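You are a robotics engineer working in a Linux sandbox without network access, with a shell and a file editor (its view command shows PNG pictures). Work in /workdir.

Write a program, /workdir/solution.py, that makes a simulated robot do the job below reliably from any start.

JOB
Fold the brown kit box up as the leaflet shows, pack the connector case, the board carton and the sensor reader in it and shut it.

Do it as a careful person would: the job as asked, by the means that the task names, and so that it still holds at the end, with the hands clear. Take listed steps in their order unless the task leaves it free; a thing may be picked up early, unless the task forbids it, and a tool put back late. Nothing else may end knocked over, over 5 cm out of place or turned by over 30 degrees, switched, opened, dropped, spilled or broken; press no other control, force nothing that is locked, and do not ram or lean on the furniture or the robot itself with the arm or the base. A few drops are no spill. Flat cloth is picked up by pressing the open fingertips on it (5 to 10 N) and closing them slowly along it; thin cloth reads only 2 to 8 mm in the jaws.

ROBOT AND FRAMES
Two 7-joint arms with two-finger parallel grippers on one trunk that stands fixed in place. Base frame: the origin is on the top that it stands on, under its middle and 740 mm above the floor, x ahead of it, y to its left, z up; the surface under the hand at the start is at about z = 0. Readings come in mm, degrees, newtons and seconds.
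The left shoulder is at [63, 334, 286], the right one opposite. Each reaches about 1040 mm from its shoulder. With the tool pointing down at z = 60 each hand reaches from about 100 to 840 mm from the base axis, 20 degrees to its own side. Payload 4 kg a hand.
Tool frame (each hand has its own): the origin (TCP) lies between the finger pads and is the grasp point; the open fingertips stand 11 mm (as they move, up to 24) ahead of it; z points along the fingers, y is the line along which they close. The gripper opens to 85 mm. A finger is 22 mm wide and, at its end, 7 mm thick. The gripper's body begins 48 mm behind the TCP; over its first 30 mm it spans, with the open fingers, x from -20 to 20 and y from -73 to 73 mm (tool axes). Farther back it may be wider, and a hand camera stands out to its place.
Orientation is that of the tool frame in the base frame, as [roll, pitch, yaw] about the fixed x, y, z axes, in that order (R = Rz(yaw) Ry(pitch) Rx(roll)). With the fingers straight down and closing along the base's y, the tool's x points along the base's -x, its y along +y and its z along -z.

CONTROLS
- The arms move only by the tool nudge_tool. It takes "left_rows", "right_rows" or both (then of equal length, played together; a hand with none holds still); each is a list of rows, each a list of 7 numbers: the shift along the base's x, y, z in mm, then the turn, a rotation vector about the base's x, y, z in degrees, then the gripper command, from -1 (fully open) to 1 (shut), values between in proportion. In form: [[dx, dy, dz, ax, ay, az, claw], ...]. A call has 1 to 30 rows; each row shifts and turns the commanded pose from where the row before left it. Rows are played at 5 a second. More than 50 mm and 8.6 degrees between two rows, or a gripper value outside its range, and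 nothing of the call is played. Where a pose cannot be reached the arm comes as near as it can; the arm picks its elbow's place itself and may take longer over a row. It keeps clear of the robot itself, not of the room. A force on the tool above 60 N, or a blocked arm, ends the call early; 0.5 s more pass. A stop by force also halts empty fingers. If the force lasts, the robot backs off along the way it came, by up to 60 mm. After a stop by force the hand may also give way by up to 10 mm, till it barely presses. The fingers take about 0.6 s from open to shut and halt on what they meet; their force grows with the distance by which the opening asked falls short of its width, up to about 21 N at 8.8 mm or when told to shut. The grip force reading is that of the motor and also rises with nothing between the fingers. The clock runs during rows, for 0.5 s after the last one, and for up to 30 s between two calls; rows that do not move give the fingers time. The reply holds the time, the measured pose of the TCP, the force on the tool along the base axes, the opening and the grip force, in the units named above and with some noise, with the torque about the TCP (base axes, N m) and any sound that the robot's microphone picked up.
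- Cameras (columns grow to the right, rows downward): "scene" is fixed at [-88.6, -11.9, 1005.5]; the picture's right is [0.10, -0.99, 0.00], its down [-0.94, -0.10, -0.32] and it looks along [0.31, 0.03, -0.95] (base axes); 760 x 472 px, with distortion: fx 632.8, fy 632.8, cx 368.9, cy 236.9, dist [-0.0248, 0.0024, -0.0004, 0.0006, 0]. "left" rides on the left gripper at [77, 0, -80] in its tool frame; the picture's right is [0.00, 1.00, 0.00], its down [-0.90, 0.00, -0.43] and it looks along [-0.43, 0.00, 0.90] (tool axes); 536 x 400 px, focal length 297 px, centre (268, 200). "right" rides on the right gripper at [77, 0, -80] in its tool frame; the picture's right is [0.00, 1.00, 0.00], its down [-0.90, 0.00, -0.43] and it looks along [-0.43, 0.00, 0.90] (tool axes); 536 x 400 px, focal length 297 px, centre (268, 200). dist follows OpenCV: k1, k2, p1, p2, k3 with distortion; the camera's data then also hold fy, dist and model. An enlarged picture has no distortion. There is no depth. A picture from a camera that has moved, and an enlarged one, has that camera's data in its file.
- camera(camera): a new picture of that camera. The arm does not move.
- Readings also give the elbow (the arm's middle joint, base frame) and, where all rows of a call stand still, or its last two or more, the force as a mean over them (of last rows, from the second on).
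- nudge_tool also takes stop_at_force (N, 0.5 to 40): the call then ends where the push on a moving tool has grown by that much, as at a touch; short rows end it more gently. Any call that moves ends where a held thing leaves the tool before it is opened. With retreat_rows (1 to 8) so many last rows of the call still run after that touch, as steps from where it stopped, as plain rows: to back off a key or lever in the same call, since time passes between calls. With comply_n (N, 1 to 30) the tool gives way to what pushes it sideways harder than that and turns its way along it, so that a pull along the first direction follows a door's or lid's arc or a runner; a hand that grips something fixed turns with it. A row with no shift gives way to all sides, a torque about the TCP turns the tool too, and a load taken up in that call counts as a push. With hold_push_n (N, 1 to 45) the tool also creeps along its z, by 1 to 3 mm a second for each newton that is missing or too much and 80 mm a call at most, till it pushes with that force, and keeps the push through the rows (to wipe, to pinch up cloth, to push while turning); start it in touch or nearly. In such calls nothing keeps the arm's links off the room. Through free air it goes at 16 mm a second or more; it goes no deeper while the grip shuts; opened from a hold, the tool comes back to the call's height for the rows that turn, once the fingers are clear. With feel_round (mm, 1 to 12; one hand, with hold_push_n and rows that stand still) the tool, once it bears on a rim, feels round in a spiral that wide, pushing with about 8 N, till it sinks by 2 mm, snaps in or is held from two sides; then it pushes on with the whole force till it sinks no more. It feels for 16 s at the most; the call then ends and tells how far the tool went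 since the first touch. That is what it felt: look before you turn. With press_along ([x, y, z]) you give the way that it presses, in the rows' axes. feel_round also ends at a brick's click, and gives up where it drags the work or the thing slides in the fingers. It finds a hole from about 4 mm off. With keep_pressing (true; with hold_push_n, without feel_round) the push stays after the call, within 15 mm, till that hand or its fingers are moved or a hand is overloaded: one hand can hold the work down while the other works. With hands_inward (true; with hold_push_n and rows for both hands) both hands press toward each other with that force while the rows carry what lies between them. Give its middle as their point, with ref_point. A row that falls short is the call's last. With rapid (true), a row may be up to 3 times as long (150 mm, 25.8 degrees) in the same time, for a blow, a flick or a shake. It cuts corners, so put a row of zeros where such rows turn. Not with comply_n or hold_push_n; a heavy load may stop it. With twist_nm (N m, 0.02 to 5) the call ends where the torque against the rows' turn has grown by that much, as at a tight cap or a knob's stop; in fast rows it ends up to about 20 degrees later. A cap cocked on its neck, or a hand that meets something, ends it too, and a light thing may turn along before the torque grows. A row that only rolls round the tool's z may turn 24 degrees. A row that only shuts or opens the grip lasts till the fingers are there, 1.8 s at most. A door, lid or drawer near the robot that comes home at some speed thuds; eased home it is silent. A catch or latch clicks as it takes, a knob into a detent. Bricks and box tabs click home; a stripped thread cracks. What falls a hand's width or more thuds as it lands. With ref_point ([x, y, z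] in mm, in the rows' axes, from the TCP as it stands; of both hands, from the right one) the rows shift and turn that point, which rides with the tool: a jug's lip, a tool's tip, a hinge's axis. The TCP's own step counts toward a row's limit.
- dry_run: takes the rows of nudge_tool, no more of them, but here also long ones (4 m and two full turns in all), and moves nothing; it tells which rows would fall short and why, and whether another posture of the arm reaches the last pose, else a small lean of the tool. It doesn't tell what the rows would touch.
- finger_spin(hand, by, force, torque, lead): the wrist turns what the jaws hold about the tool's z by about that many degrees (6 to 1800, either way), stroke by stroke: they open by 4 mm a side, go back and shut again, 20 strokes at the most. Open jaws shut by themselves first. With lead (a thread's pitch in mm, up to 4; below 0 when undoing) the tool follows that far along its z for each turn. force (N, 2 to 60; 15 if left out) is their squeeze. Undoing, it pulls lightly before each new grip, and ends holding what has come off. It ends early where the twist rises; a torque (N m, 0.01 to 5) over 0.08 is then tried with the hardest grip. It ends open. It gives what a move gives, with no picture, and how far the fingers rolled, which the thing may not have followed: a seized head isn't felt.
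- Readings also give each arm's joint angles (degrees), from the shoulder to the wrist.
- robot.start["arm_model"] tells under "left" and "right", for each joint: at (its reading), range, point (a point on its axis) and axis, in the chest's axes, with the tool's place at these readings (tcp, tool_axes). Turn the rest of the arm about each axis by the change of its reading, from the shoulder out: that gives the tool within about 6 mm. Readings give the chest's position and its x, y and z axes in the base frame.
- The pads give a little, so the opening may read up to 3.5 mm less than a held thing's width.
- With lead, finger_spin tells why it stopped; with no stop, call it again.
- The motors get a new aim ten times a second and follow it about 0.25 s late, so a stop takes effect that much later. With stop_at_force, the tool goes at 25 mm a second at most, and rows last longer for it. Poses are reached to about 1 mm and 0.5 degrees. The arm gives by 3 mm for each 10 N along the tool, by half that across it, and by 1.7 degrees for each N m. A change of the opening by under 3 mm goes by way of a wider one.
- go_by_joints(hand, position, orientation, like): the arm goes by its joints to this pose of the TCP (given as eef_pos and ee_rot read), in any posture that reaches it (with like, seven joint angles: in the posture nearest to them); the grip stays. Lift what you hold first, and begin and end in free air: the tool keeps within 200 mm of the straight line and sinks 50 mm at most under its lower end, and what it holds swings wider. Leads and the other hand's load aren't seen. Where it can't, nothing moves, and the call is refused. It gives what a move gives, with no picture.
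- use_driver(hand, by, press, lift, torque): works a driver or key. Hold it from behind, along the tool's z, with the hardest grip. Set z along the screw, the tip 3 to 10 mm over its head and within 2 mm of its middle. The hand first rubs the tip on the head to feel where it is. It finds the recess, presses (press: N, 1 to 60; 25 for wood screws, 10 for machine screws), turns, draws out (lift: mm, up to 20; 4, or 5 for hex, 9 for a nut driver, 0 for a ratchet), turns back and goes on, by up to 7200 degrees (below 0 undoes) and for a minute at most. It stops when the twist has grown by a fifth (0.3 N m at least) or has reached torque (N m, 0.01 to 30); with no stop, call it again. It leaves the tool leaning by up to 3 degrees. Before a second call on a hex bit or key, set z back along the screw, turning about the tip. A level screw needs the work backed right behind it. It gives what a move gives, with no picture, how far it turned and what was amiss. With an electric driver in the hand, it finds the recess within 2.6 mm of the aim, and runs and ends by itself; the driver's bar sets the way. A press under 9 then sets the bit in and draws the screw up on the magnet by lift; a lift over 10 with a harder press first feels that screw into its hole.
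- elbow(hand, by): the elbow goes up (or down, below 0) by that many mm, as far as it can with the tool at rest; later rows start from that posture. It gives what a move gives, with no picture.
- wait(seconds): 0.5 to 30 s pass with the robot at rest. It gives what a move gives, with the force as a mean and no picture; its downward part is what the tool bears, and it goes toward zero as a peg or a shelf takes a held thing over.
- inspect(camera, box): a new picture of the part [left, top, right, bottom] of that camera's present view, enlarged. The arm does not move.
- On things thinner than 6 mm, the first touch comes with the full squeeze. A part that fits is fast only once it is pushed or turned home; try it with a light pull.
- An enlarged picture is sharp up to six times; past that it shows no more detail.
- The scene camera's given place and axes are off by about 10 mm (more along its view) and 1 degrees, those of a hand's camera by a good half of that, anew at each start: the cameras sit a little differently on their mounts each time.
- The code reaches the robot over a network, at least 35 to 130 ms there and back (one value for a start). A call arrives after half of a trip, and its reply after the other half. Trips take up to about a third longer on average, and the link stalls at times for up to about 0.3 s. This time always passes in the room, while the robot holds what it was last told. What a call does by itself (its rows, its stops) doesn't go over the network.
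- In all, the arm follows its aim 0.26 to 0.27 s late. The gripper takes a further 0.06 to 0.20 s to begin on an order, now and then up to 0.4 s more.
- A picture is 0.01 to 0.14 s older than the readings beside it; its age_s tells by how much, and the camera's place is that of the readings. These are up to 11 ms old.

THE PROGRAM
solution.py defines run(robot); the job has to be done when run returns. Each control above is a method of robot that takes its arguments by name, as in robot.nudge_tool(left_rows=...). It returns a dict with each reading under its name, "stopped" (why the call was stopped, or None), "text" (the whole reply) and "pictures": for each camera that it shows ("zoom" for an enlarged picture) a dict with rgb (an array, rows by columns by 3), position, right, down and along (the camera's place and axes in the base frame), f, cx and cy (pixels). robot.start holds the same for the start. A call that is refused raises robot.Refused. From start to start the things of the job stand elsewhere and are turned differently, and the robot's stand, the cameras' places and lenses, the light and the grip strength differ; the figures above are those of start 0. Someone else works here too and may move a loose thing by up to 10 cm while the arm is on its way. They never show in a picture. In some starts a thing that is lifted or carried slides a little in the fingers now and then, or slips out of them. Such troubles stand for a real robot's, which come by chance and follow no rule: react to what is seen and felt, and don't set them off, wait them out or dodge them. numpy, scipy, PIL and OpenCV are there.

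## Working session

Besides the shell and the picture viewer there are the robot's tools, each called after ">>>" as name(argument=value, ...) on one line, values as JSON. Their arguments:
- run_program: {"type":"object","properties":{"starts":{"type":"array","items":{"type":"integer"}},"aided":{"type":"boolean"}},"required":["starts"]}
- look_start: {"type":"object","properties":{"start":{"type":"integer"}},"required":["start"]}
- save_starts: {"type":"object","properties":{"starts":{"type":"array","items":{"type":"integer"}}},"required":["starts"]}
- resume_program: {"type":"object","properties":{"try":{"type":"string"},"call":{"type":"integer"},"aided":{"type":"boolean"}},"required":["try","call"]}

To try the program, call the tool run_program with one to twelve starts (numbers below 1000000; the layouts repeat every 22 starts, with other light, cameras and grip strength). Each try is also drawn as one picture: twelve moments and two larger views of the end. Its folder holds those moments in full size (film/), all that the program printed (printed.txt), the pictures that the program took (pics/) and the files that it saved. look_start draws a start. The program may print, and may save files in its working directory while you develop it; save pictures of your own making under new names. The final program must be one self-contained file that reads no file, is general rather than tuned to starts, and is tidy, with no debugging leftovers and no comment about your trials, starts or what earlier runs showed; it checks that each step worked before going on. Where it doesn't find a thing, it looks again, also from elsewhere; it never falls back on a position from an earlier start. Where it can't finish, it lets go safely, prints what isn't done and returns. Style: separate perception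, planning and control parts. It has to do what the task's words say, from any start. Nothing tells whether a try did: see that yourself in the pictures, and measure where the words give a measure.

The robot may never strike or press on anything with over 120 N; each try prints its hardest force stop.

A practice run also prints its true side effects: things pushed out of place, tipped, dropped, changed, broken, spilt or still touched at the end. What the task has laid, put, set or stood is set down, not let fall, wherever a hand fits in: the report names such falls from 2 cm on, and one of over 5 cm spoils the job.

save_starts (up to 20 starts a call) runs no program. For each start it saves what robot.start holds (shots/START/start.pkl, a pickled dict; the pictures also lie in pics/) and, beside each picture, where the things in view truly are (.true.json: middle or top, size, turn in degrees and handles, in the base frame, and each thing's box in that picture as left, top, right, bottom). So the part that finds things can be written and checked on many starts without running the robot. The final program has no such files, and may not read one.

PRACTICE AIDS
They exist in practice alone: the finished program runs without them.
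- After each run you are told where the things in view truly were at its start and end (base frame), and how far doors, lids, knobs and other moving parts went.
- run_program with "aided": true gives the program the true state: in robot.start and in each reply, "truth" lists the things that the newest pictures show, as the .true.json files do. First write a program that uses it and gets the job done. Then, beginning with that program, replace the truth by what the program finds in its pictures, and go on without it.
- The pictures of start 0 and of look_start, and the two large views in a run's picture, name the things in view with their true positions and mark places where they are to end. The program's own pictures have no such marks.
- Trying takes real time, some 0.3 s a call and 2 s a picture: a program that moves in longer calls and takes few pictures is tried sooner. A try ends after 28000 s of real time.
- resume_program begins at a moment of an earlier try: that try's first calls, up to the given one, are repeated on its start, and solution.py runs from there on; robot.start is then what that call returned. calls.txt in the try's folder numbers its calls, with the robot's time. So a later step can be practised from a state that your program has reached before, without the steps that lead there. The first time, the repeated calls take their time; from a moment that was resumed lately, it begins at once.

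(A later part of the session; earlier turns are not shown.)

```bash
cd /workdir && ls dev && wc -l dev/*.py
```

```text
a_geom.py
b_arm.py
c_rig.py
d2_lid.py
d_steps.py
e5.py
e6.py
e7.py
e8.py
e9.py
x_dev.py
  112 dev/a_geom.py
  192 dev/b_arm.py
  149 dev/c_rig.py
  147 dev/d2_lid.py
  199 dev/d_steps.py
   16 dev/e5.py
   17 dev/e6.py
   17 dev/e7.py
   14 dev/e8.py
   17 dev/e9.py
   71 dev/x_dev.py
  951 total
```

```bash
cd /workdir && cat dev/a_geom.py dev/b_arm.py
```

```text
import itertools
import re
from collections import namedtuple

import cv2
import numpy as np
from scipy.spatial.transform import Rotation

# --------------------------------------------------------------------------
# Geometry
# --------------------------------------------------------------------------

HANDS = ("left", "right")
UP = np.array([0.0, 0.0, 1.0])
PAD_HALF_WIDTH = 11.0
PAD_THICKNESS = 6.5
FULL_OPENING = 85.0

Pose = namedtuple("Pose", "p R w")  # TCP, tool axes, opening


class Fault(Exception):
    """A step did not go as planned."""


def unit(v):
    v = np.asarray(v, float)
    return v / np.linalg.norm(v)


def heading(degrees):
    a = np.radians(degrees)
    return np.array([np.cos(a), np.sin(a), 0.0])


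def azimuth(v):
    return float(np.degrees(np.arctan2(v[1], v[0])))


def wrap(degrees, period=360.0):
    return (degrees + period / 2) % period - period / 2


def turn(rotation_vector):
    """Matrix of a rotation vector given in degrees."""
    return cv2.Rodrigues(np.radians(np.asarray(rotation_vector, float)))[0]


def turn_vector(R):
    return Rotation.from_matrix(R).as_rotvec(degrees=True)


def other(hand):
    return "left" if hand == "right" else "right"


def tool_axes(cam, lean=(0.0, 0.0)):
    """Fingers down, camera side toward azimuth cam, wrist leaning by the vector lean (degrees)."""
    x = heading(cam)
    return turn([-lean[1], lean[0], 0.0]) @ np.column_stack([x, np.cross(-UP, x), -UP])


def cam_and_lean(R):
    """The inverse of tool_axes."""
    back = -R[:, 2]
    flat = np.hypot(back[0], back[1])
    lean = back[:2] * (np.degrees(np.arctan2(flat, back[2])) / max(flat, 1e-9))
    return azimuth(turn([lean[1], -lean[0], 0.0]) @ R[:, 0]), lean


def finger_length(opening):
    """How far the fingertips stand ahead of the TCP."""
    return float(np.interp(opening, [0, 10, 20, 30, 42, 55, 65, 75, 85],
                           [24, 24, 23.7, 23, 21.7, 19.6, 17.3, 14.5, 11]))


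def tip_pose(point, R, w=0.0, offset=(0.0, 0.0)):
    """Pose with the fingertips' middle (plus offset in tool x, y) over point and their lowest corner at its height."""
    p = np.asarray(point, float) - R @ [offset[0], offset[1], finger_length(w)]
    drop = (PAD_HALF_WIDTH * abs(R[2, 0]) + (w / 2 + PAD_THICKNESS) * abs(R[2, 1])
            - finger_length(w) * R[2, 2])
    return Pose(np.array([p[0], p[1], point[2] + drop]), R, w)


def raised(pose, by):
    return pose._replace(p=pose.p + by * UP)


class Frame:
    """Axes of the box: v runs toward the lid and u across; mirror = -1 makes them left-handed."""

    def __init__(self, centre, v_azimuth, mirror=1):
        self.centre = np.array([centre[0], centre[1], 0.0])
        self.v_azimuth, self.mirror = float(v_azimuth), mirror
        self.axes = np.column_stack([mirror * heading(v_azimuth - 90), heading(v_azimuth), UP])

    def world(self, points):
        return self.centre + np.asarray(points, float) @ self.axes.T

    def local(self, points):
        return (np.asarray(points, float) - self.centre) @ self.axes

    def place(self, pose):
        """A pose given in these axes, in the base frame."""
        return Pose(self.world(pose.p), self.axes @ pose.R * [1, self.mirror, 1], pose.w)

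    def tip(self, point, cam, lean=(0.0, 0.0), w=0.0, pad=None):
        """Fingertip pose; with pad (a direction) the point is on the inner face of the pad on that side."""
        R = tool_axes(cam, lean)
        side = 0.0 if pad is None else np.sign(R[:2, 1] @ np.asarray(pad[:2], float))
        return self.place(tip_pose(point, R, w, (0.0, side * w / 2)))


# --------------------------------------------------------------------------
# Planning: arm model and clearances
# --------------------------------------------------------------------------

def hand_spheres(w):
    """The gripper as spheres (x, y, z, radius) in the tool frame."""
    tip = finger_length(w)
    spheres = [(0, 0, -58, 22), (0, 0, -95, 42), (-22, 0, -105, 36), (77, 0, -92, 24), (52, 0, -108, 24)]
    for s in (-1, 1):
        spheres += [(0, s * (w / 2 + 3), tip - 11, 12), (0, s * (w / 2 + 5), tip - 28, 12),
                    (0, s * (w / 2 + 16), -22, 17), (0, s * (33 + 0.25 * w), -43, 20),
                    (0, s * (42 + 0.1 * w), -62, 21), (0, s * 25, -72, 23)]
    return np.array(spheres, float)


def chain(a, b, radius, count):
    return np.column_stack([np.linspace(a, b, count), np.full(count, float(radius))])


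def gap(a, b):
    """Smallest distance between two sets of spheres."""
    distance = np.linalg.norm(a[:, None, :3] - b[None, :, :3], axis=2)
    return float((distance - a[:, 3:] - b[:, 3]).min())


class Arm:
    """Kinematics of one arm; like the controller, it follows the tool with the least joint motion."""

    def __init__(self, model, chest):
        self.q0 = np.array(model["at"], float)
        self.points = np.array(model["point"], float) + chest
        self.axes = np.array([unit(a) for a in model["axis"]])
        self.tcp = np.array(model["tcp"], float) + chest
        self.tool = np.array(model["tool_axes"], float).T
        self.limits = np.array(model["range"], float)
        self.shoulder = self.points[1]
        self.column = chain(self.points[0] * [1, 1, 0], self.shoulder, 52, 7)

    def forward(self, q):
        R, t = np.eye(3), np.zeros(3)
        points, axes = np.empty((7, 3)), np.empty((7, 3))
        for i in range(7):
            points[i], axes[i] = R @ self.points[i] + t, R @ self.axes[i]
            step = turn(axes[i] * (q[i] - self.q0[i]))
            t, R = step @ (t - points[i]) + points[i], step @ R
        return R @ self.tcp + t, R @ self.tool, points, axes

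    def follow(self, q, pose, rounds=10, mobility=1.0):
        """Joint angles at a pose near that of q, or None."""
        for _ in range(rounds):
            p, R, points, axes = self.forward(q)
            error = np.r_[pose.p - p, 300 * cv2.Rodrigues(pose.R @ R.T)[0][:, 0]]
            if np.abs(error).max() < 0.5:
                return q
            J = np.vstack([np.cross(axes, p - points).T, 300 * axes.T]) * mobility
            step = mobility * (J.T @ np.linalg.solve(J @ J.T + 25 * np.eye(6), error))
            q = q + np.degrees(step * min(1.0, 0.4 / np.abs(step).max()))
        return None

    def posture(self, pose, spare=0.0):
        """Joint angles at a pose with the elbow up, but swung clear of the lamp (by spare mm more), or None."""
        wrist = pose.p - WRIST * pose.R[:, 2] - self.shoulder
        span, side = np.linalg.norm(wrist), self.axes[0, 2]
        if not 200 < span < UPPER_ARM + FOREARM - 5:
            return None
        inner = np.degrees(np.arccos((UPPER_ARM ** 2 + span ** 2 - FOREARM ** 2) / (2 * UPPER_ARM * span)))
        q2 = np.degrees(np.arccos(wrist[2] / span)) - inner
        q4 = np.degrees(np.arccos((span ** 2 - UPPER_ARM ** 2 - FOREARM ** 2) / (2 * UPPER_ARM * FOREARM)))
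        cam, lean = cam_and_lean(pose.R)
        seed = np.array([side * azimuth(wrist), q2, 0, q4, 0, 180 - q2 - q4 + lean @ unit(wrist[:2]),
                         side * wrap(cam - azimuth(wrist))])
        q = self.follow(seed, pose, 30, np.array([1, 1, 0.6, 1, 1, 1, 2]))
        for _ in range(12):
            if q is None or self.forward(q)[2][3] @ LAMP_DIRECTION < LAMP_DISTANCE - 125 - spare:
                break
            q = self.follow(q + [0, 0, 7, 0, 0, 0, 0], pose, 30, np.array([1, 1, 0, 1, 1, 1, 2]))
        return q

    def slack(self, q):
        """Degrees left to the nearest joint limit."""
        return float(np.minimum(q - self.limits[:, 0], self.limits[:, 1] - q).min())

    def spheres(self, q, w):
        p, R, points, _ = self.forward(q)
        hand = hand_spheres(w)
        hand[:, :3] = p + hand[:, :3] @ R.T
        return np.vstack([hand, chain(p - 135 * R[:, 2], points[5], 47, 6),
                          chain(points[5], points[3], 52, 7), chain(points[3], points[1], 55, 8)[:-2]])

    def ease(self, point, room=285.0):
        """The least lean (base axes) that keeps the wrist that far from the shoulder with the fingertips at point."""
        away = np.asarray(point, float)[:2] - self.shoulder[:2]
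        return unit(away) * np.degrees(np.arcsin(np.clip((room - np.linalg.norm(away)) / 334, 0, 0.8)))

    def twist(self, pose):
        """The camera's azimuth, counted on from the arm's own so that it stays within the last joint's range."""
        arm = azimuth(pose.p - WRIST * pose.R[:, 2] - self.shoulder)
        return arm + wrap(cam_and_lean(pose.R)[0] - arm)


class Room:
    """What the arms have to keep clear of."""

    def __init__(self):
        self.post = np.vstack([chain([0, 0, 10], [0, 0, 70], 47, 3), chain([-10, 0, 92], [42, 0, 92], 30, 4),
                               chain([0, 0, 120], [-70, 0, 800], 26, 22)])
        self.lamp = LAMP_DISTANCE
        self.leaflet = None  # a point on its foot line and the level direction away from the robot

    def clearance(self, spheres):
        above = spheres[:, 2] - LAMP_UNDERSIDE
        short = self.lamp - spheres[:, :3] @ LAMP_DIRECTION
        lamp = np.where(above > 0, short - LAMP_LEAN * above, np.hypot(np.maximum(short, 0), above))
        least = min(gap(spheres, self.post), (lamp - spheres[:, 3]).min())
        if self.leaflet is not None:
            foot, away = self.leaflet
            offset = spheres[:, :3] - foot
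            normal = away * np.cos(LEAFLET_LEAN) - UP * np.sin(LEAFLET_LEAN)
            front = -offset @ normal
            beside = np.abs(offset @ np.cross(UP, away)) - LEAFLET_HALF_WIDTH
            least = min(least, float((np.maximum(front, beside) - spheres[:, 3]).min()))
        return least


LEAFLET_LEAN = np.radians(35.0)
LEAFLET_HALF_WIDTH = 215.0
LAMP_DIRECTION, LAMP_DISTANCE, LAMP_UNDERSIDE, LAMP_LEAN = heading(-42), 425.0, 455.0, 0.18
UPPER_ARM, FOREARM, WRIST = 421.0, 314.0, 310.0

TURNING_PLACES = [(270, 140), (200, 60), (330, 230)]  # for the left hand; mirrored for the right


def own_clearance(arms, room, hand, body):
    """Distance of an arm from all that stands still."""
    return min(room.clearance(body), gap(body, arms[other(hand)].column), gap(body[:-13], arms[hand].column))


def route(arms, room, q, starts, goals, widths, height, spare):
    """Joint moves (hand, pose, angles), one arm at a time, that take the hands to their goals with room to spare."""
    stops, detours, sweeps = {}, {}, {}
    for hand in HANDS:
        stops[hand, "start"] = starts[hand], q[hand]
        detours[hand] = [[]]
        goal = goals.get(hand, starts[hand])
        stops[hand, "goal"] = goal, arms[hand].posture(goal, spare) if hand in goals else q[hand]
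        for k, (x, y) in enumerate(TURNING_PLACES):
            place = np.array([x, y if hand == "left" else -y, height + 50])
            for name, pose in (("out", starts[hand]), ("in", goal)):
                via = Pose(place, tool_axes(cam_and_lean(pose.R)[0], arms[hand].ease(place)), pose.w)
                stops[hand, (name, k)] = via, arms[hand].posture(via)
            detours[hand] += [[("out", k)], [("in", k)], [("out", k), ("in", k)]]

    def sweep(hand, a, b):
        if (hand, a, b) not in sweeps:
            qa, qb = stops[hand, a][1], stops[hand, b][1]
            if qa is None or qb is None or arms[hand].slack(qb) < 1 and b != "goal":
                sweeps[hand, a, b] = -np.inf, []
            else:
                count = int(np.abs((qb - qa) * [1, 1, 1, 1, 0.5, 0.7, 0.3]).max() / 4) + 2
                bodies = [arms[hand].spheres(angles, widths[hand]) for angles in np.linspace(qa, qb, count)]
                sweeps[hand, a, b] = min(min(own_clearance(arms, room, hand, body),
                                             (body[:, 2] - body[:, 3]).min() - height + 30) for body in bodies[1:]), bodies
        return sweeps[hand, a, b]

    plans = []
    for first in goals:
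        second = other(first)
        for a, b in itertools.product(detours[first], detours[second] if second in goals else [[]]):
            a = [(first, name) for name in a + ["goal"]]
            b = [(second, name) for name in b + ["goal"]] if second in goals else []
            plans += [a + b] + ([a[:-1] + b + a[-1:]] if len(a) > 1 and b else [])
    best = -np.inf, None
    for plan in sorted(plans, key=len):
        at, score = {hand: "start" for hand in HANDS}, np.inf
        for hand, name in plan:
            own, bodies = sweep(hand, at[hand], name)
            score = min(score, own)
            if score > best[0]:
                still = arms[other(hand)].spheres(stops[other(hand), at[other(hand)]][1], widths[other(hand)])
                score = min([score] + [gap(body, still) for body in bodies[1:]])
            if score <= best[0]:
                break
            at[hand] = name
        else:
            best = score + 1, plan
            if score > 6:
                break
    if best[0] < -3:
        raise Fault("no free way for the hands")
    return [(hand, *stops[hand, name]) for hand, name in best[1]]
```

```bash
cd /workdir && cat dev/c_rig.py dev/x_dev.py
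```

```text
# --------------------------------------------------------------------------
# Control
# --------------------------------------------------------------------------

def between(a, b, t):
    return Pose(a.p + t * (b.p - a.p), turn(t * turn_vector(b.R @ a.R.T)) @ a.R, a.w + t * (b.w - a.w))


def subdivide(starts, ways, step, max_turn=8.0):
    """One pose a row for each hand; the hands reach their n-th waypoints together."""
    rows = {hand: [] for hand in ways}
    last = dict(starts)
    for i in range(max(len(way) for way in ways.values())):
        goal = {hand: way[min(i, len(way) - 1)] for hand, way in ways.items()}
        size = max(max(np.linalg.norm(goal[h].p - last[h].p) / step,
                       np.linalg.norm(turn_vector(goal[h].R @ last[h].R.T)) / max_turn) for h in ways)
        count = max(1, int(np.ceil(size - 1e-6)))
        for hand in ways:
            rows[hand] += [between(last[hand], goal[hand], (k + 1) / count) for k in range(count)]
        last.update(goal)
    return rows


Forecast = namedtuple("Forecast", "slack clearance q")


class Rig:
    """Moves the hands along waypoints and keeps track of what they were last told."""

    def __init__(self, robot):
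        self.robot, self.reply = robot, robot.start
        chest = np.array(robot.start["chest position"], float)
        self.arms = {hand: Arm(self.arm_model(hand), chest) for hand in HANDS}
        self.room = Room()
        self.aim = {hand: self.measured(hand) for hand in HANDS}
        self.sag = {hand: np.zeros(3) for hand in HANDS}  # from the controller's aim to ours

    def arm_model(self, hand):
        return self.robot.start["arm_model"][hand]

    def measured(self, hand):
        R = Rotation.from_euler("xyz", self.reply[hand + "_ee_rot"], degrees=True).as_matrix()
        width = float(np.clip(self.reply[hand + "_width"], 0, FULL_OPENING))
        return Pose(np.array(self.reply[hand + "_eef_pos"], float), R, width)

    def force(self, hand):
        return np.array(self.reply[hand + "_ft_force"], float)

    def joints(self):
        return {hand: np.array(self.reply[hand + "_joint angles"], float) for hand in HANDS}

    def call(self, name, **arguments):
        reply = getattr(self.robot, name)(**arguments)
        if "left_eef_pos" in reply:
            self.reply = reply
        return reply

    def trim(self, *hands):
        """Count the next rows from where the hands truly are, which makes up for the arms' sag."""
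        for hand in hands:
            self.sag[hand] = self.sag[hand] + self.measured(hand).p - self.aim[hand].p
            self.aim[hand] = self.measured(hand)._replace(w=self.aim[hand].w)

    def restart(self):
        """After a stop the controller aims at where the hands are."""
        for hand in HANDS:
            pose = self.measured(hand)
            self.aim[hand] = Pose(pose.p + self.sag[hand], pose.R, self.aim[hand].w)

    def forecast(self, rows, q=None, widths=None):
        """Least joint slack and clearance along rows of poses, and the joint angles at their end."""
        q = dict(q or self.joints())
        widths = widths or {hand: self.aim[hand].w for hand in HANDS}
        bodies = {hand: self.arms[hand].spheres(q[hand], widths[hand]) for hand in HANDS}
        slack = clearance = np.inf
        for i in range(len(next(iter(rows.values())))):
            for hand, poses in rows.items():
                arm = self.arms[hand]
                q[hand] = arm.follow(q[hand], poses[i])
                if q[hand] is None:
                    return Forecast(-np.inf, -np.inf, None)
                bodies[hand] = arm.spheres(q[hand], poses[i].w)
                slack = min(slack, arm.slack(q[hand]))
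                clearance = min(clearance, own_clearance(self.arms, self.room, hand, bodies[hand]))
            clearance = min(clearance, gap(bodies["left"], bodies["right"]))
        return Forecast(slack, clearance, q)

    def go(self, ways, step=39.0, settle=0, **options):
        """Play waypoints (a pose or a list of them for each hand), step mm a row."""
        ways = {hand: [way] if isinstance(way, Pose) else list(way) for hand, way in ways.items()}
        rows = subdivide({hand: self.aim[hand] for hand in ways}, ways, step)
        self.play({hand: poses + poses[-1:] * settle for hand, poses in rows.items()}, **options)

    def play(self, rows, carrying=False, **options):
        """Card that brushes both fingers counts as a held thing, so its leaving only matters when carrying."""
        while rows:
            steps = {}
            for hand, poses in rows.items():
                poses = [self.aim[hand]] + poses[:30]
                steps[hand + "_rows"] = [
                    [*map(float, b.p - a.p), *map(float, turn_vector(b.R @ a.R.T)),
                     float(np.clip(1 - 2 * b.w / FULL_OPENING, -1, 1))] for a, b in zip(poses, poses[1:])]
            reply = self.call("nudge_tool", **steps, **options)
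            self.aim.update({hand: poses[:30][-1] for hand, poses in rows.items()})
            done = 30
            if reply["stopped"] or "out of reach" in reply["text"]:
                self.restart()
                if carrying or "left the tool" not in (reply["stopped"] or ""):
                    raise Fault(reply["stopped"] or "a pose was out of reach")
                done = int(re.search(r"row (\d+)", reply["stopped"]).group(1)) - 1
                first = subdivide(self.aim, {hand: [poses[done]] for hand, poses in rows.items()}, 20.0)
                rows = {hand: first[hand] + poses[done + 1:] for hand, poses in rows.items()}
            else:
                rows = {hand: poses[done:] for hand, poses in rows.items() if poses[done:]}

    def press(self, hand, force):
        """Press down with a hand and keep that up until it moves again."""
        still = [[0.0] * 6 + [float(1 - 2 * self.aim[hand].w / FULL_OPENING)]] * 5
        self.call("nudge_tool", **{hand + "_rows": still}, hold_push_n=force, press_along=[0, 0, -1], keep_pressing=True)

    def swing(self, hand, pose, q):
        """Move one arm by its joints."""
        self.call("go_by_joints", hand=hand, position=[float(a) for a in pose.p], like=[float(a) for a in q],
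                  orientation=[float(a) for a in Rotation.from_matrix(pose.R).as_euler("xyz", degrees=True)])
        self.aim[hand], self.sag[hand] = pose._replace(w=self.aim[hand].w), np.zeros(3)
        if self.reply["stopped"]:
            self.restart()
            raise Fault(self.reply["stopped"])

    def fly(self, goals, height=70.0, spare=0.0):
        """Take the hands through free air, with the fingertips at least at that height, to the goals."""
        def aloft(pose):
            return raised(pose, max(0.0, height + 24 - pose.p[2]))
        above = {hand: aloft(goal) for hand, goal in goals.items()}
        postures = {hand: self.arms[hand].posture(pose, spare) for hand, pose in above.items()}
        if any(q is None for q in postures.values()):
            raise Fault("a pose is out of reach")
        rows = subdivide(self.aim, {hand: [aloft(self.aim[hand]), above[hand], goals[hand]] for hand in goals}, 39.0)
        slack, clearance, q = self.forecast(rows)
        if slack > 2 and clearance > 5 and all(np.abs(q[h] - postures[h])[[0, 2]].max() < 10 for h in goals):
            return self.play(rows)
        if any(self.aim[hand].p[2] < height + 22 for hand in goals):
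            self.go({hand: aloft(self.aim[hand]) for hand in goals})
        widths = {hand: max(self.aim[hand].w, goals.get(hand, self.aim[hand]).w) for hand in HANDS}
        for hand, pose, q in route(self.arms, self.room, self.joints(), self.aim, above, widths, height, spare):
            self.swing(hand, pose, q)
        self.go(goals)


# ---- dev only ----
import os, sys, time, pickle
np.set_printoptions(precision=1, suppress=True, linewidth=200)
_log = open('log.txt', 'w') if '/runs/' in os.getcwd() else sys.stdout
_print = print
def print(*a, **k): _print(*a, **k, file=_log); _log.flush()
T0 = time.time(); REAL = '/runs/' in os.getcwd(); START = int(os.getcwd().split('start')[-1].split('_')[0]) % 22 if REAL else int(sys.argv[1])
VERBOSE = False; HIDE = set()
I = lambda a: ' '.join('%d' % round(x) for x in a)
class DevRig(Rig):
    def __init__(s, robot):
        super().__init__(robot); s.truth = {}; s.n = 0; s.note(robot.start); s.tag = ''; s.quiet = 4 if REAL else 12
        for h in HANDS:
            if s.force(h)[2] > 15: s.aim[h] = raised(s.aim[h], -s.force(h)[2] / 2.55)
            if s.aim[h].w < 3: s.aim[h] = s.aim[h]._replace(w=0.0)
    def arm_model(s, hand):
        m = s.robot.start.get('arm_model') or pickle.load(open('/workdir/shots/6/start.pkl', 'rb'))['arm_model']
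        return m[hand]
    def note(s, r):
        for t in r.get('truth', []) or []: s.truth[t['name'].replace('brown kit box ', '')] = dict(t, n=s.n)
    def call(s, name, **k):
        r = super().call(name, **k); s.n += 1; s.note(r)
        known = ('time', 'left_', 'right_', 'chest', 'stops so far', 'right joints', 'left joints', 'hardest')
        extra = [l for l in r['text'].split('\n') if l and not l.startswith(known)]
        if extra and name not in ('inspect', 'camera'): print('  #%d' % s.n, [e[:170].split('; the commanded')[0] for e in extra])
        return r
    def play(s, rows, **o):
        f = s.forecast(rows)
        if f.clearance < s.quiet or f.slack < 4:
            print('  !%s #%d clear %.0f slack %.0f' % (s.tag, s.n + 1, f.clearance, f.slack), *([] if f.q is None else ['| %s %s' % (h[0], I(f.q[h])) for h in rows]), s.why(rows))
        if (f.clearance < -8 or f.slack < -3) and '/runs/' in os.getcwd(): raise Fault('forecast')
        super().play(rows, **o)
    def swing(s, h, pose, q):
        t = s.reply['time']; super().swing(h, pose, q)
        d = np.abs(s.joints()[h] - q).max()
        if d > 5 or not REAL or VERBOSE: print('  swing', s.tag, h[0], I(pose.p), '|', I(q), '| dq %.0f dt %.1f' % (d, s.reply['time'] - t))
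    def why(s, rows):
        q = s.joints(); B = {h: s.arms[h].spheres(q[h], s.aim[h].w) for h in HANDS}; worst = (1e9,)
        def g(n, a, b, i):
            d = np.linalg.norm(a[:, None, :3] - b[None, :, :3], axis=2) - a[:, 3:] - b[:, 3]; k = np.unravel_index(d.argmin(), d.shape)
            return (round(d.min()), n, 'row%d' % i, int(k[0]), int(k[1]))
        for i in range(len(next(iter(rows.values())))):
            for h, P in rows.items():
                q[h] = s.arms[h].follow(q[h], P[i])
                if q[h] is None: return 'noik %s row%d' % (h, i)
                B[h] = s.arms[h].spheres(q[h], P[i].w)
                worst = min(worst, g(h + '-post', B[h], s.room.post, i), g(h + '-col', B[h][:-13], s.arms[h].column, i), g(h + '-ocol', B[h], s.arms[other(h)].column, i), (round(s.room.clearance(B[h])) + .5, h + '-leaf/lamp', 'row%d' % i))
            worst = min(worst, g('l-r', B['left'], B['right'], i))
        return ' '.join(map(str, worst[1:]))
    def pic(s, cam, box=None):
        r = s.call('camera', camera=cam) if box is None else s.call('inspect', camera=cam, box=[int(b) for b in box])
        return next(iter(r['pictures'].values()), None)
    def frame(s, mirror):
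        b = s.truth['brown kit box']; c = np.array(b['centre'], float); a = b['yaw'] + 90
        if 'lid' in s.truth and 'back wall' in s.truth and s.truth['back wall']['n'] == s.n:
            d = np.array(s.truth['back wall']['pivot']) - c
            if d @ heading(a) < 0: a += 180
        return Frame(c, a, mirror)
    def angles(s):
        b = s.truth['brown kit box']
        return ' '.join('%s=%d%s' % (''.join(w[0] for w in n.split()), round(t['now']), '' if t['n'] == s.n else '?') for n, t in sorted(s.truth.items()) if 'now' in t and abs(t['now']) > 2 and t['n'] == s.n and ''.join(w[0] for w in n.split()) not in HIDE) + ' | %s y%d t%d' % (I(b['centre']), b['yaw'], b['tilt'])
    def show(s, tag, *hands, f=None):
        if '/runs/' not in os.getcwd(): return
        B = np.eye(3) if f is None else f.axes
        print(tag, '#%d t=%.0f' % (s.n, s.reply['time']), *['%s e%s F%s w%.0f' % (h[0], (s.measured(h).p - s.aim[h].p) @ B, s.force(h) @ B, s.reply[h + '_width']) for h in hands], s.angles())
    def leaf(s):
        import json
        t = [t for t in json.load(open('/workdir/shots/%d/pics/000_scene.true.json' % START))['things'] if t['name'] == 'box leaflet'][0]; away = heading(t['yaw'] + 90)
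        s.room.leaflet = (np.array([*t['centre'][:2], 0.]) - 96.5 * away, away)
```

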